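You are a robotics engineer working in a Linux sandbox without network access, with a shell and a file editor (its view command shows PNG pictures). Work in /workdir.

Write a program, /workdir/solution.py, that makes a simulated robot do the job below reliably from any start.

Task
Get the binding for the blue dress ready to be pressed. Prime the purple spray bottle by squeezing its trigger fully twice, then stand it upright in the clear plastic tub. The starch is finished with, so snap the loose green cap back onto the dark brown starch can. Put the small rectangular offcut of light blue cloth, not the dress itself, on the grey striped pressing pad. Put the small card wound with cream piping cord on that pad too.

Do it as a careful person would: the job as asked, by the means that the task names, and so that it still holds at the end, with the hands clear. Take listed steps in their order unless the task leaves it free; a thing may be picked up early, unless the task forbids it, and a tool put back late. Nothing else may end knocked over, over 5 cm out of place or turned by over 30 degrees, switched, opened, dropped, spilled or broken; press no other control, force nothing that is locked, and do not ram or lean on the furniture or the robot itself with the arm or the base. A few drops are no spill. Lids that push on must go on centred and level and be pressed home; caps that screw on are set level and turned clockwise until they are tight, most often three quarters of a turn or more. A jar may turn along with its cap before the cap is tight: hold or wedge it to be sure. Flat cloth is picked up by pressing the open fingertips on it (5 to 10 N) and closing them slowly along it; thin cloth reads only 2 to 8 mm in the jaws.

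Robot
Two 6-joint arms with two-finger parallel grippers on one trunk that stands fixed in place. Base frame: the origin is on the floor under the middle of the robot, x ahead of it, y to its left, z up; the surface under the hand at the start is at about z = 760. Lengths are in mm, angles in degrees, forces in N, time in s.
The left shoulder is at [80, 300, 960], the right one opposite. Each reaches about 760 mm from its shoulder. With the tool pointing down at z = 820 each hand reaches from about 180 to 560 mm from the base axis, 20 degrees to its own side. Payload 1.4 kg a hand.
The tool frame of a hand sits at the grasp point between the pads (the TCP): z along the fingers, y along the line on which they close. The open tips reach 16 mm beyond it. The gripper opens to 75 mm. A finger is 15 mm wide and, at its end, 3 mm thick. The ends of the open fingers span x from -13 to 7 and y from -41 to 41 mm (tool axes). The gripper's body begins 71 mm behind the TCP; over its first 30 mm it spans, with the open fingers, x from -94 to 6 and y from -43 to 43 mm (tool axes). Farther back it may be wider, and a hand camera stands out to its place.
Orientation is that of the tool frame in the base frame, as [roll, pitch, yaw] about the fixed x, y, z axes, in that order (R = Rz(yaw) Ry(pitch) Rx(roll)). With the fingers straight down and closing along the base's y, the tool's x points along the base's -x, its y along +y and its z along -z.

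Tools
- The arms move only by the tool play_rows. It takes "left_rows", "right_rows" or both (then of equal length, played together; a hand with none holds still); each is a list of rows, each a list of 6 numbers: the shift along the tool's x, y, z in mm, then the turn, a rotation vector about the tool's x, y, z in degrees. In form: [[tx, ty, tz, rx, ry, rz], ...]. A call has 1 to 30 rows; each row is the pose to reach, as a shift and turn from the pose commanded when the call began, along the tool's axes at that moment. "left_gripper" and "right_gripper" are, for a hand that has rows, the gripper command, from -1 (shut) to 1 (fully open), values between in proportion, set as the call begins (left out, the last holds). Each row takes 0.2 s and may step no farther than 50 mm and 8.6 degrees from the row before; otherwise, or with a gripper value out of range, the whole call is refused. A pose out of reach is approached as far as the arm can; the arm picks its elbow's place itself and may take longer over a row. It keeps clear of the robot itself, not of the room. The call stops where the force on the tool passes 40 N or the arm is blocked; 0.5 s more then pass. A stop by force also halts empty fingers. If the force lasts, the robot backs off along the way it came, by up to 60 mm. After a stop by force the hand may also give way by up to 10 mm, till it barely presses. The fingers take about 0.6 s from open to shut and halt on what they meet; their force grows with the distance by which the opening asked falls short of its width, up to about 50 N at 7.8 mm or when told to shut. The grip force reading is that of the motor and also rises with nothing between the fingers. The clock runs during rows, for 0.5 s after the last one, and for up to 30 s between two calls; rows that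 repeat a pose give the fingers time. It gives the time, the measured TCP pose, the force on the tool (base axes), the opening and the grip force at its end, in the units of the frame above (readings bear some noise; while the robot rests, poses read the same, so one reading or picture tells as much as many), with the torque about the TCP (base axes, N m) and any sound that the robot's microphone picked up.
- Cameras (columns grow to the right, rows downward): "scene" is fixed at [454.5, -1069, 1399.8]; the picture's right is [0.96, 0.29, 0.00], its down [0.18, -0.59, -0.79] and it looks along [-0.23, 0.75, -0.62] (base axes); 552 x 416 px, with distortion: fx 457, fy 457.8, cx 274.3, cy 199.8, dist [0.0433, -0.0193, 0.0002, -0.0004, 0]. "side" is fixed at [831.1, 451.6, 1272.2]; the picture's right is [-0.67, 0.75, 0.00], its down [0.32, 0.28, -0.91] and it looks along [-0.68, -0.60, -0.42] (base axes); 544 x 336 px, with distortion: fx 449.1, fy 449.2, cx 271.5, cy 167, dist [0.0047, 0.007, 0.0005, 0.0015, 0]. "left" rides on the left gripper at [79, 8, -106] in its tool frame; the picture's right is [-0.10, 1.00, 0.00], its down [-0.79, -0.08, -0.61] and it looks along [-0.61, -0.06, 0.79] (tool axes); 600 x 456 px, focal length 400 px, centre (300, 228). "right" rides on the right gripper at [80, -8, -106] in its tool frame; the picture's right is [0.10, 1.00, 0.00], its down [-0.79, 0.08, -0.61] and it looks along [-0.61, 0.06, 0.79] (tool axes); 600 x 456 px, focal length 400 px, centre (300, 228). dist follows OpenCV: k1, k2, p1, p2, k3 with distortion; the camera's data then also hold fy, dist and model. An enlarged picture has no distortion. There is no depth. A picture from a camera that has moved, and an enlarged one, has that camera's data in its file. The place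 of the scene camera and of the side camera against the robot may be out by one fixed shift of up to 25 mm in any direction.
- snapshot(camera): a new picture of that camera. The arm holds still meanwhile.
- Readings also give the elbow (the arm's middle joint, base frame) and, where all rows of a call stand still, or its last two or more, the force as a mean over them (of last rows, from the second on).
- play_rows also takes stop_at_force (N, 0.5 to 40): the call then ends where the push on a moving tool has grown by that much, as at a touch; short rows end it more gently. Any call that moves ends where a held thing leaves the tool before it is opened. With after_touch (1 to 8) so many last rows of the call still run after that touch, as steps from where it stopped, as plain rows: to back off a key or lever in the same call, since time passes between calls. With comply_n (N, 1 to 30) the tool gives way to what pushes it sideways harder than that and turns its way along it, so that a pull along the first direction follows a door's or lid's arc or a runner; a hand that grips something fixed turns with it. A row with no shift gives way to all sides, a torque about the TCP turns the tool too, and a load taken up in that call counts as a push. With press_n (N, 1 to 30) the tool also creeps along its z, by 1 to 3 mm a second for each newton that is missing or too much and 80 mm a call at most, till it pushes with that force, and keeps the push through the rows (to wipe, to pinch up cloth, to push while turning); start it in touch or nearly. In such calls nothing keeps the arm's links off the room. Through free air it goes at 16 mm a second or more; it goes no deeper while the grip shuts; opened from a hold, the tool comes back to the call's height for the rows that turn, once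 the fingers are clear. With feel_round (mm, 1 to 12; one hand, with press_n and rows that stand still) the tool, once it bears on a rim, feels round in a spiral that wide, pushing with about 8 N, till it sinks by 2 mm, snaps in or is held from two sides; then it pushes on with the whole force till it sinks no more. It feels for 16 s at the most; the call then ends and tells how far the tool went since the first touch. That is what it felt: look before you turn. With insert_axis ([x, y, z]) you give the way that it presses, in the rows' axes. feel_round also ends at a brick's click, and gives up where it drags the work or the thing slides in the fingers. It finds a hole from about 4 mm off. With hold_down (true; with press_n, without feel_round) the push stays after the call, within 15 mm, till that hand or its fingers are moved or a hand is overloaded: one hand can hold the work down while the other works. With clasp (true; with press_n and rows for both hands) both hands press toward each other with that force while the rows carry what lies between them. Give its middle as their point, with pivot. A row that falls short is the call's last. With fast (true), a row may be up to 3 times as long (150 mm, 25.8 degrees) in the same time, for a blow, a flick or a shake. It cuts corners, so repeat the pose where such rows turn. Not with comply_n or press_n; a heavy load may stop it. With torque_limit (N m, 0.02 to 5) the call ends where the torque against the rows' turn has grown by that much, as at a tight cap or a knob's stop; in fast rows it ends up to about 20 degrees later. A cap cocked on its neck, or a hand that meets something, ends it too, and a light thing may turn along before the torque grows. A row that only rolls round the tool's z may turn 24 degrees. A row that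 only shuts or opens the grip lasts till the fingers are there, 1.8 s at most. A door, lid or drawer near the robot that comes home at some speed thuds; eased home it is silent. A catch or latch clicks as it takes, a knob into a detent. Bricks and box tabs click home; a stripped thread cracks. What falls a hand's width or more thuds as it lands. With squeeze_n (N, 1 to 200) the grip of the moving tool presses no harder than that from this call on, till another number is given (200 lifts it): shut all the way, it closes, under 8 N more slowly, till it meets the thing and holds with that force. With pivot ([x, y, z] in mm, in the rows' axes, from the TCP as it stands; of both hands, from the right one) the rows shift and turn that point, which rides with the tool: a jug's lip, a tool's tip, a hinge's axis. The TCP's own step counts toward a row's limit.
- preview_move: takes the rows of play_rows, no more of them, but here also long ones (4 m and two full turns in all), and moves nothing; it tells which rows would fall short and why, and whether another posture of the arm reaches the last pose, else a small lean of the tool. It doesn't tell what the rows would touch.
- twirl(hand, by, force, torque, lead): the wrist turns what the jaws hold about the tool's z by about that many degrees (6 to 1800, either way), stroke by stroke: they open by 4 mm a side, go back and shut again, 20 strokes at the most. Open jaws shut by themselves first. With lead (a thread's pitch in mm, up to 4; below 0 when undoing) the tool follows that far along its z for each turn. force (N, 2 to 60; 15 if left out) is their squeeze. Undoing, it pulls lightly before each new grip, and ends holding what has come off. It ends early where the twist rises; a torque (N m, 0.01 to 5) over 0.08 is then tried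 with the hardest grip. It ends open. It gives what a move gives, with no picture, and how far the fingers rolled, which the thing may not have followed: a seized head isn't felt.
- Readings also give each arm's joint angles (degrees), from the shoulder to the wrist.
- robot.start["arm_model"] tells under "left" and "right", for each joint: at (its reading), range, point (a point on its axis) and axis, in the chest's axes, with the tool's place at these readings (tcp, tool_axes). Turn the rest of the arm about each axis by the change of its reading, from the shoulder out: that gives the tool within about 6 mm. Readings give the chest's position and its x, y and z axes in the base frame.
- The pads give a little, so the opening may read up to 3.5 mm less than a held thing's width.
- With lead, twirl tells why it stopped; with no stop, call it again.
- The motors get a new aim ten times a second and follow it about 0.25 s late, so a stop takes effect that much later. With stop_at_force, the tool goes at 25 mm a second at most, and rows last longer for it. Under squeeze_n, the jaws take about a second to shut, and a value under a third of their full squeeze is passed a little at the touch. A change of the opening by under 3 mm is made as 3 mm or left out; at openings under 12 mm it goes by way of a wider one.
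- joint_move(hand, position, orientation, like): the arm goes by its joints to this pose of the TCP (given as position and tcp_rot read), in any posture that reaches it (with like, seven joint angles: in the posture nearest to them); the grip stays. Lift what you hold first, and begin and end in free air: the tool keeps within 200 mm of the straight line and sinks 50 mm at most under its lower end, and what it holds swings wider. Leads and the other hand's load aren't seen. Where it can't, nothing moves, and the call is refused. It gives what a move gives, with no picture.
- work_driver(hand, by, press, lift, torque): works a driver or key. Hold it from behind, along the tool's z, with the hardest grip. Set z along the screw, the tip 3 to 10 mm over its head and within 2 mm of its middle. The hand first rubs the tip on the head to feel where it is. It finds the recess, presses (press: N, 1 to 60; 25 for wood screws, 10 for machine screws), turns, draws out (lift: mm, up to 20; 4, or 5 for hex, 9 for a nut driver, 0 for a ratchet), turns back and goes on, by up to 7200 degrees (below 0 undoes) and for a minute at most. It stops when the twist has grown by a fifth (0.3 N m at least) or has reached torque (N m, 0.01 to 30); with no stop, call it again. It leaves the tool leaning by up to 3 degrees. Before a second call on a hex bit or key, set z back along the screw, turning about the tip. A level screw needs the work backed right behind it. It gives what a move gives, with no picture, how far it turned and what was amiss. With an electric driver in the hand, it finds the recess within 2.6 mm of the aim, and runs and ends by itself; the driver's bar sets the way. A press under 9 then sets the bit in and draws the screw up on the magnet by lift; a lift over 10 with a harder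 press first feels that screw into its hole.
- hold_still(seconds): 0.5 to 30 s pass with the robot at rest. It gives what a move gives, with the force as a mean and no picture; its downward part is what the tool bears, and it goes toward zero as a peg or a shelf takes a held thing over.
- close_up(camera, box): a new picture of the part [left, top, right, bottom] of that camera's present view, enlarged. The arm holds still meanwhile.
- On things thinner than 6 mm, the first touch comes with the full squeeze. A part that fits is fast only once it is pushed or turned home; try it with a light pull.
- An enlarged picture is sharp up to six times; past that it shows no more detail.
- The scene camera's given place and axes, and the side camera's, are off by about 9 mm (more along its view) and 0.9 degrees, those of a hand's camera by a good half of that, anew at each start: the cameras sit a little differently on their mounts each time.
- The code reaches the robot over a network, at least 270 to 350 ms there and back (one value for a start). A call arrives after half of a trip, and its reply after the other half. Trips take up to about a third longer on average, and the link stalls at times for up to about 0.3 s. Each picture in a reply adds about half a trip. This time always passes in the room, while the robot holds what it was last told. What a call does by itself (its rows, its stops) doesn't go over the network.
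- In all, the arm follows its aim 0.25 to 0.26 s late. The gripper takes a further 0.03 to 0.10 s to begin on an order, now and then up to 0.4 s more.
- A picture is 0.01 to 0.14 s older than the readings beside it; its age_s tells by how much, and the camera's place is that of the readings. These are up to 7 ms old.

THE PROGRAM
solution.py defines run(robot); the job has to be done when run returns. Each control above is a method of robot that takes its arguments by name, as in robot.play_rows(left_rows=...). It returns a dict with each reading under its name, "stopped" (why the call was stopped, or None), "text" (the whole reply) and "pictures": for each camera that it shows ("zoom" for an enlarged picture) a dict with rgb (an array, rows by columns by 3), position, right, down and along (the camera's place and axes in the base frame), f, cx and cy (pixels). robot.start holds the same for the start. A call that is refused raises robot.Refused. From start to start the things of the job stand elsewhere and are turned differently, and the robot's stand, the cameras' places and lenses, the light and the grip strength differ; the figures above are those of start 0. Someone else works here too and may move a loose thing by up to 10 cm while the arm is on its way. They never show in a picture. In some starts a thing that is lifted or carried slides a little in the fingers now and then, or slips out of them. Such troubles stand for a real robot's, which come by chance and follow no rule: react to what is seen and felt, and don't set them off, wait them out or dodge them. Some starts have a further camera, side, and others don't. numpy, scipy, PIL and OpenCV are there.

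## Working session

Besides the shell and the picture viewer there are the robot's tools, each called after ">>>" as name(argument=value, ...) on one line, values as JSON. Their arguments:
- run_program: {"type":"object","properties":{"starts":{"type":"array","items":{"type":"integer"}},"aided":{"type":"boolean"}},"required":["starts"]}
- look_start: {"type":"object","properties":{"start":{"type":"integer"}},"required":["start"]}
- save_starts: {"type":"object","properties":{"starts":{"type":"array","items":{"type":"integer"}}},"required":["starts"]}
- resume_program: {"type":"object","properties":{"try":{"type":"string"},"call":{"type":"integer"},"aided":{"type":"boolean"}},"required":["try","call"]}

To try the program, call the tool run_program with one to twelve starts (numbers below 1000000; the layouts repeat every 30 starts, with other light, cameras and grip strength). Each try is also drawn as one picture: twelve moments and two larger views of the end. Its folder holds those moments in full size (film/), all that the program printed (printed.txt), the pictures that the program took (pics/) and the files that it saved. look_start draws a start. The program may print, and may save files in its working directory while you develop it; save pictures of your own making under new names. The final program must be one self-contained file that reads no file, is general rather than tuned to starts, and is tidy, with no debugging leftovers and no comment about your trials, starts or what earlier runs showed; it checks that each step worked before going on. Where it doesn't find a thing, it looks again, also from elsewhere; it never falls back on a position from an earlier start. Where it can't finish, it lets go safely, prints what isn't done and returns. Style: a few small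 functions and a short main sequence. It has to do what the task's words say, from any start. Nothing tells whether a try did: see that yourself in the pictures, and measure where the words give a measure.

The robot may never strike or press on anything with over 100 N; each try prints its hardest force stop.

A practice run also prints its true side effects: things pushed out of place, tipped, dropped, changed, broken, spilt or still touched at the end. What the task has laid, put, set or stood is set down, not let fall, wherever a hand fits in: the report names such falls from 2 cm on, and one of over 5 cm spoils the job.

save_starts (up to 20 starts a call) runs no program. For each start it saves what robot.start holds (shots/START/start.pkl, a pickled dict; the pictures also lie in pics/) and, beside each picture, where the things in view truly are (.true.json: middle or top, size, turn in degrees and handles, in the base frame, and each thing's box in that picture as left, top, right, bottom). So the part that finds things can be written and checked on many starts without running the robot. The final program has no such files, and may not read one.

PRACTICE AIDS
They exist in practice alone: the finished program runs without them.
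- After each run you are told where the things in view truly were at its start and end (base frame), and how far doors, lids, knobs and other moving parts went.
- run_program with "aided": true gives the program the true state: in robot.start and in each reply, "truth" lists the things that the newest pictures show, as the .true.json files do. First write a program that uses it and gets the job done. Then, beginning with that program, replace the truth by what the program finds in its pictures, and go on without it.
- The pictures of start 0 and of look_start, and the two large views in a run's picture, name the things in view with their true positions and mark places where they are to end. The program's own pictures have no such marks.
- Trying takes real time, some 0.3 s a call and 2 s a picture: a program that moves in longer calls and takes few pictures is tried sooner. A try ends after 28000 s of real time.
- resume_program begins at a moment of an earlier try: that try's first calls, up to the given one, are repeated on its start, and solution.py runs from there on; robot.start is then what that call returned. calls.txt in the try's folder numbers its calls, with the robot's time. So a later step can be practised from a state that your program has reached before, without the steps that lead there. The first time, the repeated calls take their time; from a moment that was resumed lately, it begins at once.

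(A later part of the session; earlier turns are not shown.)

```bash
cd /workdir/dev; cat src/10_geom.py src/20_shapes.py src/30_kin.py src/40_arm.py
```

```text
"""Get the binding ready to be pressed: prime and stow the spray bottle, cap the starch can,
and put the offcut and the card of cord on the pressing pad.

Lengths are in mm, angles in degrees, poses are 4 x 4 matrices in the base frame.
"""
import contextlib
import itertools
import math
from collections import namedtuple

import cv2
import numpy as np
from scipy.optimize import least_squares
from scipy.spatial import ConvexHull
from scipy.spatial.distance import cdist
from scipy.spatial.transform import Rotation

TABLE = 760.0
UP = np.array([0.0, 0.0, 1.0])


class Trouble(Exception):
    """A step did not work out; the text says why."""


class Blocked(Trouble):
    """There is no room for a hand round a thing."""


# ---------------------------------------------------------------- geometry

def turn(axis, angle):
    c, s = math.cos(math.radians(angle)), math.sin(math.radians(angle))
    i, j = {"x": (1, 2), "y": (2, 0), "z": (0, 1)}[axis]
    pose = np.eye(4)
    pose[i, i], pose[i, j], pose[j, i], pose[j, j] = c, -s, s, c
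    return pose


def shift(x=0.0, y=0.0, z=0.0):
    pose = np.eye(4)
    pose[:3, 3] = x, y, z
    return pose


def from_row(row):
    pose = shift(*row[:3])
    pose[:3, :3] = cv2.Rodrigues(np.radians(np.asarray(row[3:], float)))[0]
    return pose


def to_row(pose):
    return np.r_[pose[:3, 3], Rotation.from_matrix(pose[:3, :3]).as_rotvec(degrees=True)]


def inverse(pose):
    return np.linalg.inv(pose)


def apply(pose, points):
    return np.asarray(points, float) @ pose[:3, :3].T + pose[:3, 3]


def place(pose):
    return pose[:3, 3]


def heading(vector):
    return math.degrees(math.atan2(vector[1], vector[0]))


def lean(pose):
    """The angle between a pose's z axis and the vertical."""
    return math.degrees(math.acos(np.clip(pose[2, 2], -1, 1)))


def upright(pose):
    return shift(*place(pose)) @ turn("z", heading(pose[:, 0]))


def length(vector):
    return np.linalg.norm(vector, axis=-1)


def wrap(angle, period=360):
    return (angle + period / 2) % period - period / 2


def between(start, end, step=12.0, angle=4.0):
    """Poses along the straight way from start to end, the end included."""
    row = to_row(inverse(start) @ end)
    count = max(1, math.ceil(max(length(row[:3]) / step, length(row[3:]) / angle)))
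    return [start @ from_row(row * k / count) for k in range(1, count + 1)]


# ---------------------------------------------------------------- shapes of the things

def rings(*levels):
    """Points on level ellipses, each given as (height, radius) or (height, radius x, radius y)."""
    a = np.linspace(0, 2 * np.pi, 20, endpoint=False)
    return np.vstack([np.c_[r[0] * np.cos(a), r[-1] * np.sin(a), z + 0 * a] for z, *r in levels])


def slab(outline, width, radius=1.0):
    """Points on an outline in x and z that is given a width in y and then padded all round by the radius."""
    ways = np.array([way for way in itertools.product((-1, 0, 1), repeat=3) if any(way)])
    return np.vstack([(x, side * width / 2, z) + radius * way / length(way)
                      for x, z in outline for side in (-1, 1) for way in ways if way[1] * side >= 0])


def box(xs, ys, zs):
    return np.array(list(itertools.product(xs, ys, zs)), float)


def rounded(z, half_x, half_y, radius):
    """Points on a level rectangle with round corners."""
    a = np.radians([corner + k for corner in (0, 90, 180, 270) for k in (1, 30, 60, 89)])
    return np.c_[np.sign(np.cos(a)) * (half_x - radius) + radius * np.cos(a),
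                 np.sign(np.sin(a)) * (half_y - radius) + radius * np.sin(a), z + 0 * a]


def spheres(points, radius):
    points = np.atleast_2d(points)
    return np.c_[points, np.full(len(points), float(radius))]


class Part:
    """A convex piece of one colour."""

    def __init__(self, colour, points):
        hull = ConvexHull(points)
        self.colour, self.points = colour, points[hull.vertices]
        self.planes = np.unique(hull.equations.round(4), axis=0)
        self.low, self.high = points.min(0), points.max(0)

    def gap(self, balls):
        """The least distance to these spheres; below zero where they cut into the part."""
        points, radii = balls[:, :3], balls[:, 3]
        rough = length(np.maximum(0, np.maximum(self.low - points, points - self.high))) - radii
        near = rough < 40
        if not near.any():
            return 40.0
        exact = (points[near] @ self.planes[:, :3].T + self.planes[:, 3]).max(1) - radii[near]
        return float(np.where(rough[near] > -radii[near], np.maximum(exact, rough[near]), exact).min())

    def entry(self, eye, points):
        """At what share of the way from the eye to each point a line of sight enters the part; infinite if never."""
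        outside = self.planes[:, :3] @ eye + self.planes[:, 3] + 0.3
        nearing = (eye - points) @ self.planes[:, :3].T + 1e-9
        enter = np.where(nearing > 0, outside / nearing, 0).max(1)
        leave = np.where(nearing < 0, outside / nearing, np.inf).min(1)
        return np.where(enter < leave, enter, np.inf)


# Each thing's origin is the middle of its foot. The bottle's nozzle points along its -x.
SHAPES = {
    "bottle": [Part("purple", rings((0, 28.4, 20.9), (5, 32.2, 23.8), (58, 32.2, 23.8), (75, 27.2, 20.8), (116, 13.4))),
               Part("purple", rings((116, 13.4), (140, 13.4))),
               Part("orange", rings((140, 16.2), (158, 16.2))),
               Part("orange", rings((158, 10.6), (169, 10.6))),
               Part("white", slab([(-41, 182.4), (-41, 199.4), (22, 196.8), (19.4, 168.6), (-8, 172.5)], 18.8, 2.4)),
               Part("white", slab([(22, 196.8), (30.2, 189), (37, 163.7), (35, 160.6), (19.4, 168.6)], 18.8, 2.4)),
               Part("orange", box((-57, -43), (-7.6, 7.6), (184, 199))),
               Part("orange", slab([(-40, 176), (-31.5, 176), (-40, 152), (-45.5, 152)], 11.7)),
               Part("orange", slab([(-45.5, 152), (-40, 152), (-39, 134.2), (-42.5, 134.2)], 11.7))],
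    "can": [Part("brown", rings((0, 25.7), (82, 25.7))),
            Part("green", rings((82, 25.7), (96.5, 25.7))),
            Part(None, rings((96.5, 25.7), (107.5, 20))),
            Part("bright", rings((108, 20.5), (113, 7))),
            Part(None, rings((113, 7), (125, 5))),
            Part("bright", rings((125, 5.5), (136, 5.5)))],
    "cap": [Part("green", rings((0, 22.5), (34, 22.5)))],
    "card": [Part("cream", np.vstack([box((-35, 35), (-24, 24), (14, 16)), box((-29, 29), (-30, 30), (11, 19)),
                                      box((-29, 29), (-20, 20), (3, 27)), box((-29, 29), (-7, 7), (0, 30))]))],
    "tub": [Part("pale", np.vstack([rounded(0, 58, 38, 10), rounded(50, 65, 45, 13)]))],
    "pad": [Part("pale", box((-180, 180), (-145, 145), (0, 21)))],
}
OUTLINES = {name: Part(None, box(*zip(np.min([p.low for p in parts], 0), np.max([p.high for p in parts], 0))))
            for name, parts in SHAPES.items()}
SKINS = {name: spheres(np.vstack([(p.points + np.roll(p.points, k, 0)) / 2 for p in parts for k in (0, 20)]), 0)
         for name, parts in SHAPES.items()}
PAD_HEIGHT, TUB_FLOOR, CAP_SEAT = 21.0, 4.0, 106.0
ROUND = ("can", "cap")
WEIGHTS = {"bottle": 3.0, "cap": 0.1, "card": 0.3}
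CROSSBAR = Part(None, box((-60, 185), (-425, 425), (835, 895)))


def middle(name, pose):
    return apply(pose, (0, 0, OUTLINES[name].high[2] / 2))


# ---------------------------------------------------------------- the arms' build

FINGERS_DOWN = np.diag([-1.0, 1.0, -1.0, 1.0])
JOINT_LOW = np.array([-120, -60, -64, -178, -88, -118.0])
JOINT_HIGH = np.array([120, 118, 85, -2, 88, 118.0])
JOINT_AXES = ("z", "y", "y", "y", "x", "z")
JOINT_SIGNS = (1, 1, 1, 1, -1, -1)
LINKS = ((20, 0, 0), (0, 0, 264), (245, 0, 60), (0, 0, -74), (0, 0, 0), (-44, 0, -166.3))
PARKED = np.array([0, -42, 24, -10, 0, 0.0])
FRICTION_LAG = np.array([0.25, 0.55, 0.35, 0.45, 0.35, 0.3])
STIFFNESS = np.array([80, 80, 80, 10, 10, 10]) * 1000 * math.pi / 180  # N mm per degree
BACKLASH = np.array([0.15, 0, 0, 0, 0.07, 0.06])
FULL_OPENING = 75.0
FINGERTIP = 15.5
# A finger's sections: tool z, how far it extends towards -x, and its thickness.
FINGER = np.array([(15.5, -4.5, 2.5), (0, -18, 6), (-16, -32, 10), (-39, -56, 19), (-50, -76, 25),
                   (-56, -94, 28), (-72, -94, 28)])


def link_frames(base, joints):
    """The frame after each joint, and last the tool's."""
    frames, frame = [], shift(*base)
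    for axis, sign, angle, link in zip(JOINT_AXES, JOINT_SIGNS, joints, LINKS):
        frames.append(frame @ turn(axis, sign * angle))
        frame = frames[-1] @ shift(*link)
    return frames + [frame @ FINGERS_DOWN]


def solve_joints(base, tool, stretch=False):
    """The elbow-up joint angles for a tool pose, or None beyond the arm's length."""
    wrist = tool @ FINGERS_DOWN @ shift(44, 0, 166.3)
    x, y, z = place(wrist) - base
    swing = heading((x, y))
    m = turn("z", -swing) @ wrist
    pitch = math.atan2(m[0, 2], m[2, 2])
    out, up = math.hypot(x, y) - 20 + 74 * math.sin(pitch), z + 74 * math.cos(pitch)
    span, upper, fore = math.hypot(out, up), 264.0, math.hypot(245, 60)
    if not (stretch or 60 < span < upper + fore):
        return None
    span = min(span, upper + fore - 1e-6)
    shoulder = math.atan2(out, up) - math.acos((upper ** 2 + span ** 2 - fore ** 2) / (2 * upper * span))
    forearm = math.atan2(out - upper * math.sin(shoulder), up - upper * math.cos(shoulder)) - math.atan2(245, 60)
    return np.r_[swing, np.degrees([shoulder, forearm - shoulder, pitch - forearm,
                                    math.asin(np.clip(m[1, 2], -1, 1)), -math.atan2(m[1, 0], m[1, 1])])]


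def freedom(joints):
    """How far the nearest joint is from the end of its range."""
    return min((joints - JOINT_LOW).min(), (JOINT_HIGH - joints).min())


def sag(joints):
    """How far the arm's weight bends the joints beyond their readings."""
    return np.array([0, 0.35, 0, -0.6, -0.25, 0]) * np.sin(np.radians([0, joints[1], 0, joints[1:4].sum(), joints[4], 0]))


def finger_spheres():
    found = []
    for z in (15, 11, 7, 3, -1, -6, -11, -17, -24, -32, -41, -51, -62):
        back, thick = (np.interp(-z, -FINGER[:, 0], FINGER[:, k]) for k in (1, 2))
        r = thick / 2
        found += [(x, r, z, r) for x in np.linspace(7 - r, back + 1.3 * r, 2 + int((7 - back) / (4 + r)))]
    return np.array(found)


FINGER_SPHERES = finger_spheres()
PALM_SPHERES = np.vstack([spheres(box((-83, -57, -31, -5), (-33, -11, 11, 33), (-80,)), 14),
                          spheres(box((-44,), (0,), (-105, -130, -160, -185)), 32), spheres((-82, 0, -100), 18)])
CAMERA_SPHERES = np.vstack([spheres(box(range(0, 80, 15), (0,), (-125,)), 12),
                            spheres(box((88,), (-8, 8), (-122,)), 18)])
CROSSBAR_SPHERES = spheres(box(range(-35, 170, 28), range(-400, 401, 25), (870,)), 25)


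def hand_spheres(opening):
    """Spheres (x, y, z, radius) that fill the hand, in the tool frame."""
    finger = FINGER_SPHERES + (0, opening / 2, 0, 0)
    return np.vstack([finger, finger * (1, -1, 1, 1), PALM_SPHERES, CAMERA_SPHERES])


def moved(pose, balls):
    return np.c_[apply(pose, balls[:, :3]), balls[:, 3]]


def sphere_gap(these, those):
    return float((cdist(these[:, :3], those[:, :3]) - these[:, None, 3] - those[:, 3]).min())


def pointing(yaw, tilt, roll=0.0):
    """Fingers down, tilted away from the camera's side towards the heading yaw."""
    return turn("z", yaw) @ turn("y", -tilt) @ turn("x", roll) @ FINGERS_DOWN


# ---------------------------------------------------------------- moving an arm

class Arm:
    """One arm. Joint angles are those that the motors read; poses are where the hand truly is."""

    def __init__(self, robot, name):
        self.robot, self.name = robot, name
        self.side = 1 if name == "left" else -1
        self.base = np.array([60.0, 300.0 * self.side, 960.0])
        self.footing, self.offsets, self.slack = np.eye(4), np.zeros(6), np.zeros(6)
        at, m = robot.start["arm_model"][name]["at"], -self.side
        self.motors = np.array([m * at[0], at[1], at[3] - 90, at[4] - 90, m * (at[5] - 90), m * at[6]])
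        self.sounds = ""
        self.take_in(robot.start)
        self.command = self.read_pose(self.motors)
        self.command_known = False
        self.given_mount = inverse(self.command) @ camera_pose(robot.start["pictures"][name])
        self.mount, self.cast = self.given_mount, np.float32([-0.05, 0.1, 5.1])
        self.load, self.grasp, self.hold, self.origin, self.held_at = None, None, None, None, 0.0
        self.lift, self.bearing = 0.0, np.zeros(3)  # the upward force that the hand exerts, and where on the tool
        self.bulks = {}

    def reading(self, what):
        return np.array(self.reply[f"{self.name}_{what}"], float)

    def read_pose(self, joints):
        return link_frames(self.base, joints)[-1]

    def frames(self, joints):
        return self.footing @ link_frames(self.base, joints + self.offsets + sag(joints))

    def take_in(self, reply):
        """Note a reply's readings, and on which side of its backlash each joint now stands."""
        self.reply, before = reply, self.motors
        pose = shift(*self.reading("position"))
        pose[:3, :3] = Rotation.from_euler("xyz", self.reading("tcp_rot"), degrees=True).as_matrix()
        self.motors = solve_joints(self.base, pose, stretch=True)
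        self.slack = np.clip(self.slack + before - self.motors, -BACKLASH, BACKLASH)
        self.joints = self.motors + self.slack
        self.sounds += reply.get("heard") or ""
        return not reply.get("stopped")

    @property
    def tool(self):
        return self.frames(self.joints)[-1]

    @property
    def opening(self):
        return float(self.reading("grip_width"))

    def listen(self):
        """What was heard during this arm's moves since this was last asked."""
        sounds, self.sounds = self.sounds, ""
        return sounds

    def reach(self, tool, spare=3.0):
        """The joint angles for this pose, or None if it leaves a joint less than spare to its end."""
        joints = solve_joints(self.base, inverse(self.footing) @ tool)
        if joints is None:
            return None
        joints = joints - self.offsets - sag(joints - self.offsets)
        return joints if freedom(joints) >= spare else None

    def reach_all(self, tools, spare=3.0):
        path = []
        for tool in tools:
            path.append(self.reach(tool, spare))
            if path[-1] is None or np.abs(path[-1] - path[max(0, len(path) - 2)]).max() > 45:
                return None
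        return path

    def body(self, joints, opening):
        """Spheres that fill the hand, the wrist, and the links up to the wrist."""
        f = self.frames(joints)
        shoulder, elbow, wrist = (place(frame) for frame in f[1:4])
        links = np.vstack([spheres([self.base - 45 * UP, shoulder], 48),
                           spheres(np.linspace(shoulder, elbow, 7), 38),
                           spheres(np.linspace(apply(f[2], (0, 0, 50)), apply(f[2], (195, 0, 60)), 6), 38)])
        motors = spheres([wrist, apply(f[3], (68, 0, -70))], 44)
        return moved(f[-1], hand_spheres(opening)), motors, links

    def bulk(self, parked):
        """A few spheres that cover the whole arm, parked or as it stands."""
        key = "parked" if parked else self.reply["clock"]
        if key not in self.bulks:
            hand, motors, links = self.body(PARKED if parked else self.joints, FULL_OPENING)
            tips = hand[[0, len(FINGER_SPHERES)]] + (0, 0, 0, 20)
            self.bulks[key] = np.vstack([hand[hand[:, 3] > 9], tips, motors, links])
        return self.bulks[key]

    def aim(self, joints):
        """The pose to command so that the soft joints exert the hand's force at these angles."""
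        frames = self.frames(joints)
        point = apply(frames[-1], self.bearing)
        levers = [sign * frame[:3, "xyz".index(axis)] @ np.cross(point - place(frame), UP)
                  for frame, axis, sign in zip(frames, JOINT_AXES, JOINT_SIGNS)]
        return self.read_pose(joints + self.lift * np.array(levers) / STIFFNESS)

    def play(self, poses, **options):
        """Command these poses, one a row and more where a step is too long; False if stopped."""
        poses = [pose for a, b in zip([self.command] + poses, poses) for pose in between(a, b, 48, 8.2)]
        return all(self.call(poses[k:k + 30], options) for k in range(0, len(poses), 30))

    def call(self, commands, options):
        rows = [to_row(inverse(self.command) @ pose).round(3).tolist() for pose in commands]
        if not self.take_in(self.robot.play_rows(**{f"{self.name}_rows": rows}, **options)):
            line = [p for a, b in zip([self.command] + commands, commands) for p in between(a, b, 0.5)]
            commands = [min(line, key=lambda pose: length(place(pose) - self.reading("position")))]
            self.command_known = False
        self.command = commands[-1]
        return not self.reply["stopped"]

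    def resync(self):
        """In free air, command the present pose outright, so that rows start from a known one."""
        if self.command_known:
            return
        q, m = self.motors, -self.side
        pose = self.read_pose(q)
        try:
            reply = self.robot.joint_move(
                hand=self.name, position=place(pose).tolist(),
                orientation=Rotation.from_matrix(pose[:3, :3]).as_euler("xyz", degrees=True).tolist(),
                like=[float(a) for a in (m * q[0], q[1], 0, q[2] + 90, q[3] + 90, m * q[4] + 90, m * q[5])])
            self.command, self.command_known = pose, self.take_in(reply)
        except self.robot.Refused:
            pass

    def follow(self, path, speed=200.0, **options):
        """Go through these joint angles, leading each joint by its friction; False if stopped."""
        path = np.array([self.joints] + list(path))
        poses = [self.read_pose(q) for q in path]
        steps = np.array([to_row(inverse(a) @ b) for a, b in zip(poses, poses[1:])])
        way = np.r_[0, np.cumsum(np.maximum(length(steps[:, :3]), 6 * length(steps[:, 3:])) + 1e-6)]
        count = math.ceil(way[-1] / (0.2 * speed)) + 2
        pace = np.minimum(1, np.minimum(np.arange(count) + 1, count - np.arange(count)) / 3)
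        marks = np.r_[0, np.cumsum(pace)] / pace.sum() * way[-1]
        commands = []
        for mark in marks[1:]:
            q, behind = (np.array([np.interp(s, way, angles) for angles in path.T]) for s in (mark, mark - 8))
            commands.append(self.aim(q + FRICTION_LAG * np.tanh((q - behind) / 0.15)))
        return self.play(commands, **options)

    def slide(self, tool, speed=80.0, **options):
        """Go straight to this pose."""
        path = self.reach_all(between(self.tool, tool), spare=-1)
        if path is None:
            raise Trouble("the arm does not reach that far")
        return self.follow(path, speed, **options)

    def settle(self, tool, within=1.5, point=(0, 0, 0)):
        """Nudge the joints through their friction until that point of the tool is in its place."""
        goal, extra = self.reach(tool, spare=-1), np.zeros(6)
        if goal is None:
            raise Trouble("the arm does not reach that far")
        for _ in range(7):
            miss = goal - self.joints
            if length(apply(self.tool, point) - apply(tool, point)) < within and np.abs(miss).max() < 0.8:
                return
            self.play([self.aim(goal + 0.8 * FRICTION_LAG * np.tanh(miss / 0.1) + extra)])
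            extra += 0.7 * (goal - self.joints)

    def press(self, force, joints=None):
        """Come to press down with this force, staying at these joint angles or else at the present ones."""
        commands = []
        for self.lift in np.linspace(self.lift, -force, 4)[1:]:
            commands.append(self.aim(self.joints if joints is None else joints))
        return self.play(commands)

    def set_grip(self, opening, squeeze=200):
        """Move the fingers and return the opening at which they stop."""
        self.play([self.command] * 2, squeeze_n=squeeze, **{f"{self.name}_gripper": 2 * opening / FULL_OPENING - 1})
        return self.opening
```

```bash
cd /workdir/dev; cat src/50_plan.py src/60_view.py src/70_calib.py
```

```text
# ---------------------------------------------------------------- keeping clear

class Room:
    """The robot's arms and what it knows of the things around them."""

    def __init__(self, robot):
        self.robot = robot
        self.arms = [Arm(robot, "left"), Arm(robot, "right")]
        self.poses, self.offcut, self.squeezes, self.snapped = {}, None, 0, False
        self.floor = TABLE + 212  # until the things are found, all below this counts as taken
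        self.desk = None  # a frame on the near edge of the work, its x pointing away from the robot
        self.random = np.random.default_rng(0)

    def other(self, arm):
        return self.arms[arm is self.arms[0]]

    def besides(self, name):
        return {thing: pose for thing, pose in self.poses.items() if thing != name}

    def gap_to_things(self, balls, ignore=()):
        gaps = [CROSSBAR.gap(balls)]
        for name, pose in self.poses.items():
            if name not in ignore and OUTLINES[name].gap(local := moved(inverse(pose), balls)) < 40:
                gaps += [part.gap(local) for part in SHAPES[name]]
        return min(gaps)

    def clearance(self, arm, joints, opening=None, ignore=(), parked=False):
        """The least distance from the arm to the table, the things and the robot itself.

        With parked, the other arm is taken to be out of the way, unless it holds something.
        """
        other = self.other(arm)
        hand, motors, links = arm.body(joints, arm.opening if opening is None else opening)
        moving = np.vstack([hand, motors, links[5:]])
        lowest = moving[moving[:, 3] > 6] if "table" in ignore else moving
        gaps = [(lowest[:, 2] - lowest[:, 3]).min() - self.floor,
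                self.gap_to_things(moving, (arm.load, *ignore)), length(moving[:, :2]).min() - 130,
                sphere_gap(hand[hand[:, 3] < 30], links) + 10, sphere_gap(hand[-2:], motors) + 15]
        return min(*gaps, sphere_gap(moving[moving[:, 3] > 9], other.bulk(parked and not other.load)) - 25)

    def route(self, arm, goal):
        """A clear path in joint angles for the empty hand, or None."""
        start = arm.joints
        ends = [(q, self.clearance(arm, q) - 1) for q in (start, goal)]

        def clear(q):
            return self.clearance(arm, q) >= min(20, *(gap + 0.3 * np.abs(q - end).max() for end, gap in ends))

        def detour():
            shares = np.sort(self.random.uniform(-0.2, 1.2, self.random.integers(1, 3))).clip(0, 1)
            spread = self.random.uniform(0.2, 1.5) * np.array([15, 15, 15, 20, 20, 20])
            rise = self.random.uniform(0, 1) * np.array([0, -25, 0, 10, 0, 0])
            return [np.clip(start + s * (goal - start) + rise + self.random.normal(0, spread),
                            JOINT_LOW + 4, JOINT_HIGH - 4) for s in shares]

        ways = [np.array([start, *stops, goal]) for stops in [[]] + [detour() for _ in range(600)]]
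        for way in sorted(ways, key=lambda way: length(np.diff(way, axis=0) * (2, 2, 2, 1, 1, 0.5)).sum()):
            path = [q for a, b in zip(way, way[1:]) for q in np.linspace(a, b, 2 + int(np.abs(a - b).max() / 2))[1:]]
            if all(clear(path[k]) for k in self.random.permutation(len(path))):
                return path
        return None

    def travel(self, arm, goal):
        """Take the empty hand to these joint angles, sending the other arm aside if it is in the way."""
        arm.resync()
        free = self.clearance(arm, goal) >= min(20, self.clearance(arm, goal, parked=True))
        path = self.route(arm, goal) if free else None
        if path is None and self.park(self.other(arm)):
            path = self.route(arm, goal)
        if path is None:
            raise Trouble("there is no clear way for the arm")
        if not arm.follow(path):
            raise Trouble("the arm was stopped on its way")

    def park(self, arm):
        """Fold an empty arm back in front of its shoulder; False if it stays where it is."""
        if arm.load or np.abs(arm.joints - PARKED).max() < 4:
            return False
        arm.resync()
        path = self.route(arm, PARKED)
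        return path is not None and arm.follow(path)


def lookouts():
    """Many postures with the first joint at zero, and the tool's pose in each, seen from the arm's base."""
    joints = np.random.default_rng(1).uniform([0, -30, -50, -90, -35, -110], [0, 70, 60, -6, 35, 110], (30000, 6))
    joints = joints[np.abs(joints[:, 1:4].sum(1) + 5) < 40]
    tools = np.array([link_frames((0, 0, 0), q)[-1] for q in joints])
    useful = (np.abs(tools[:, 2, 3]) < 140) & (tools[:, 0, 3] > 150)
    return joints[useful], tools[useful]


LOOKOUT_JOINTS, LOOKOUT_TOOLS = lookouts()


def outlook(room, arm, target, distance, wrist=None, unlike=()):
    """Joint angles from which the arm's camera looks down on the target, or None.

    wrist gives the angles wished for its last two joints; unlike lists camera places to keep away from.
    """
    cameras = LOOKOUT_TOOLS @ arm.mount
    high = LOOKOUT_TOOLS[:, 2, 3] + arm.base[2] > room.floor + 36
    choices = []
    for swing in heading(target - arm.base) + np.arange(-60, 61, 6):
        frame = shift(*arm.base) @ turn("z", swing)
        sight = apply(inverse(frame), target) - cameras[:, :3, 3]
        seen = np.einsum("ni,nij->nj", sight, cameras[:, :3, :3])
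        aside = length(seen[:, :2] / np.maximum(seen[:, 2:], 1) - (0, -0.28))
        joints = LOOKOUT_JOINTS + (swing, 0, 0, 0, 0, 0)
        cost = (400 * aside ** 2 + 60 * np.abs(np.log(length(sight) / distance)) + 80 * sight[:, 2] / length(sight)
                + 0.05 * length(joints - arm.joints))
        if wrist is not None:
            cost += 0.5 * length((joints[:, 4:] - wrist) * (1.5, 1))
        for eye in unlike:
            cost += 0.3 * np.maximum(0, 130 - length(apply(frame, cameras[:, :3, 3]) - eye))
        keep = high & (aside < 0.4)
        choices.append(np.c_[cost[keep], joints[keep]])
    choices = np.vstack(choices)
    best = choices[np.argsort(choices[:, 0])[:600], 1:]
    return next((q for q in best if room.clearance(arm, q, parked=True) >= 22), None)


# ---------------------------------------------------------------- pictures

def camera_pose(picture):
    pose = shift(*picture["position"])
    pose[:3, :3] = Rotation.from_matrix(np.c_[picture["right"], picture["down"], picture["along"]]).as_matrix()
    return pose


def blur(image, sigma):
    return cv2.GaussianBlur(np.float32(image), (0, 0), sigma)


def grow(mask, by):
    """Widen a mask by so many pixels, or narrow it if that is below zero."""
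    disc = cv2.getStructuringElement(cv2.MORPH_ELLIPSE, (2 * abs(by) + 1,) * 2)
    return (cv2.dilate if by > 0 else cv2.erode)(np.uint8(mask), disc) > 0


def sample(image, pixels):
    """The picture's values at these places; zero outside it."""
    flat = np.float32(pixels).clip(-9, 9999).reshape(-1, pixels.shape[-2], 2)
    return cv2.remap(np.float32(image), flat, None, cv2.INTER_LINEAR).reshape(pixels.shape[:-1] + image.shape[2:])


def ramp(values, none, full):
    return np.clip((values - none) / (full - none), 0, 1)


def tints(rgb):
    """For each pixel, the logarithms of red over green, of blue over green, and of the brightness."""
    logs = np.log(blur(rgb, 1) + 4)
    return np.dstack([logs[..., 0] - logs[..., 1], logs[..., 2] - logs[..., 1], logs.mean(2)])


def balance(views):
    """The tint of the light blue cloth, by which a camera's colour cast is known."""
    pixels = np.vstack([view.tints[view.free][::7] for view in views])
    pixels = pixels[(pixels[:, 2] > 4.4) & (np.abs(pixels[:, 0] + pixels[:, 1]) < 0.35)]
    blueness = pixels[:, 1] - pixels[:, 0]
    return np.median(pixels[blueness > np.percentile(blueness, 96) - 0.06], axis=0)


# How well a tint (red, blue, light), taken against that of the cloth, fits each colour.
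COLOURS = {
    "purple": lambda r, b, light: ramp(r, 0.25, 0.4) * ramp(b, -0.1, 0.1),
    "orange": lambda r, b, light: ramp(r, 0.3, 0.4) * ramp(r + b, -0.25, -0.4) * ramp(light, -2, -1.6),
    "green": lambda r, b, light: ramp(r, 0.06, -0.06) * ramp(r + b, -0.15, -0.25),
    "brown": lambda r, b, light: ramp(r + b, 0.05, 0.25) * ramp(b, -0.1, -0.22),
    "white": lambda r, b, light: (ramp(r, 0.34, 0.26) * ramp(r + b, -0.45, -0.35) * ramp(light, -1.0, -0.6)
                                  * np.maximum(ramp(r - b, 0.12, 0.2), ramp(light, 0.2, 0.27))),
    "bright": lambda r, b, light: 2 * light.clip(-1.2, 0.4),
    "blue": lambda r, b, light: ramp(r - b, 0.2, 0.13) * ramp(np.abs(r + b), 0.25, 0.15) * ramp(light, -1.7, -1.3),
    "pale": lambda r, b, light: ramp(np.abs(r - b - 0.36), 0.2, 0.14) * ramp(r, 0, 0.06) * ramp(light, -1.5, -1.1),
    "cream": lambda r, b, light: (ramp(r - b, 0.46, 0.54) * ramp(r + b, -0.09, -0.14) * ramp(light, -1.2, -0.8)
                                  * ramp(np.abs(r - 0.25), 0.2, 0.14)),
    "table": lambda r, b, light: (r > 0.22) & (b < -0.27) & (r - b < 1.15) & (r + b < 0.1) & (light < -0.55),
}


class View:
    """A picture from a hand's camera."""

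    def __init__(self, room, arm, picture=None):
        picture = picture or room.robot.snapshot(camera=arm.name)["pictures"][arm.name]
        self.arm, self.joints, self.rgb = arm, arm.joints, picture["rgb"]
        self.focal, self.centre = picture["f"], np.array([picture["cx"], picture["cy"]]) - 0.5
        self.pose, self.tints, self.masks = self.locate(), tints(self.rgb), {}
        hand = hand_spheres(arm.opening)[:-len(CAMERA_SPHERES)] + (0, 0, 0, 3.5)
        other = room.other(arm)
        rest = np.vstack([*other.body(other.joints, other.opening), CROSSBAR_SPHERES]) + (0, 0, 0, 10)
        self.free = ~self.covered_by(np.vstack([moved(arm.tool, hand), rest]))

    def locate(self):
        return self.arm.frames(self.joints)[-1] @ self.arm.mount

    def mask(self, colour):
        if colour not in self.masks:
            self.masks[colour] = np.float32(COLOURS[colour](*(self.tints - self.arm.cast).transpose(2, 0, 1)))
        return self.masks[colour]

    def project(self, points):
        seen = (points - place(self.pose)) @ self.pose[:3, :3]
        return self.centre + self.focal * seen[..., :2] / np.maximum(seen[..., 2:], 10)

    def on_level(self, pixels, z):
        """Where the lines of sight through these pixels meet the height z."""
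        rays = np.c_[(pixels - self.centre) / self.focal, np.ones(len(pixels))] @ self.pose[:3, :3].T
        return place(self.pose) + rays * (z - self.pose[2, 3]) / rays[:, 2:]

    def silhouette(self, name, pose):
        mask = np.zeros(self.rgb.shape[:2], np.uint8)
        for part in SHAPES[name]:
            cv2.fillConvexPoly(mask, cv2.convexHull(np.int32(self.project(apply(pose, part.points)))), 1)
        return mask > 0

    def hide(self, name, pose):
        self.free &= ~grow(self.silhouette(name, pose), 3)

    def covered_by(self, balls):
        mask = np.zeros(self.rgb.shape[:2], np.uint8)
        depths = apply(inverse(self.pose), balls[:, :3])[:, 2]
        for pixel, depth, radius in zip(self.project(balls[:, :3]), depths, balls[:, 3]):
            if depth > radius:
                cv2.circle(mask, np.int32(pixel).tolist(), int(self.focal * radius / depth), 1, -1)
        return mask > 0


# ---------------------------------------------------------------- learning the arms' errors

GRID_STEP = 1.5
GRID = np.stack(np.meshgrid(np.arange(0, 860, GRID_STEP), np.arange(-760, 560, GRID_STEP), [TABLE]), -1)[:, :, 0]
# An arm's errors: the shift and turn of its foot, the offsets of its joints, the shift and turn of its camera.
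USUAL_ERRORS = np.array([[0, 0, -1.5, 0, -0.9, 0], [0, 0.5, 0.2, 0.4, 0, 0], [0, 0, 0, 0, 0, 0]])
ERROR_SPREAD = np.array([[3, 3, 3, 0.3, 0.45, 0.01], [0.4, 0.4, 0.7, 2.2, 2, 2.5], [3, 3, 4.5, 0.3, 0.3, 0.3]])


def table_grain(view):
    """The pattern of the table top as if seen from straight above, and where it shows."""
    pixels = view.project(GRID)
    steep = length(GRID - place(view.pose)) < 2.6 * (view.pose[2, 3] - TABLE)
    bare = grow(grow(view.mask("table"), 1) & view.free, -4)
    mask = np.float32((sample(bare, pixels) > 0.99) & steep)

    def mean(image, sigma):
        return blur(image * mask, sigma) / (blur(mask, sigma) + 1e-4)

    grey = sample(blur(np.log(view.rgb.mean(2) + 8), 0.8), pixels)
    grain = mean(grey, 1) - mean(grey, 5)
    return grain / np.sqrt(mean(grain ** 2, 7) + 1e-4) * mask, mask


def match_grain(first, second, search, half=14):
    """Pairs of places on the table where two patterns look alike."""
    common = cv2.blur(first[1] * second[1], (2 * half + 1,) * 2) > 0.7
    edge, pairs = half + search, []
    for y, x in edge + half * np.argwhere(common[edge:-edge:half, edge:-edge:half]):
        score = cv2.matchTemplate(second[0][y - edge:y + edge + 1, x - edge:x + edge + 1],
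                                  first[0][y - half:y + half + 1, x - half:x + half + 1], cv2.TM_CCORR_NORMED)
        _, best, _, (i, j) = cv2.minMaxLoc(score)
        if best > 0.6 and 0 < min(i, j) and max(i, j) < 2 * search:
            di, dj = ((a - c) / (2 * (a - 2 * b + c) - 1e-9) for a, b, c in (score[j, i - 1:i + 2], score[j - 1:j + 2, i]))
            pairs.append((GRID[y, x], GRID[y, x] + GRID_STEP * np.array([i + di - search, j + dj - search, 0])))
    pairs = np.array(pairs).reshape(-1, 2, 3)
    if len(pairs) >= 10:
        agree = cv2.findHomography(pairs[:, 0, :2], pairs[:, 1, :2], cv2.RANSAC, 1.8)[1][:, 0] > 0
        if agree.sum() >= 10:
            return pairs[agree][::1 + agree.sum() // 40]
    return pairs[:0]


def calibrate(arms, views):
    """Find the joints' and cameras' fixed errors, so that all views agree on the table's pattern."""

    def assume(errors):
        for arm, (footing, offsets, mount) in zip(arms, USUAL_ERRORS + errors.reshape(2, 3, 6) * ERROR_SPREAD):
            arm.footing = shift(*arm.base) @ from_row(footing) @ shift(*-arm.base)
            arm.offsets, arm.mount = offsets, arm.given_mount @ from_row(mount)
        for view in views:
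            view.pose = view.locate()

    def misses(errors):
        assume(errors)
        return np.concatenate([(b.project(a.on_level(here, TABLE)) - there).ravel() for a, b, here, there in matches])

    errors = np.zeros(2 * ERROR_SPREAD.size)
    for search in (26, 5):
        grains = [table_grain(view) for view in views]
        matches = []
        for (a, first), (b, second) in itertools.combinations(zip(views, grains), 2):
            pairs = match_grain(first, second, search)
            matches.append((a, b, a.project(pairs[:, 0]), b.project(pairs[:, 1])))
        for tolerance in (search, search / 3, search / 8):
            weights = 1 / np.hypot(1, misses(errors) / tolerance)
            errors = least_squares(lambda e: np.r_[weights * misses(e), 2 * e], errors, max_nfev=8).x
        assume(errors)
    return np.abs(misses(errors))
```

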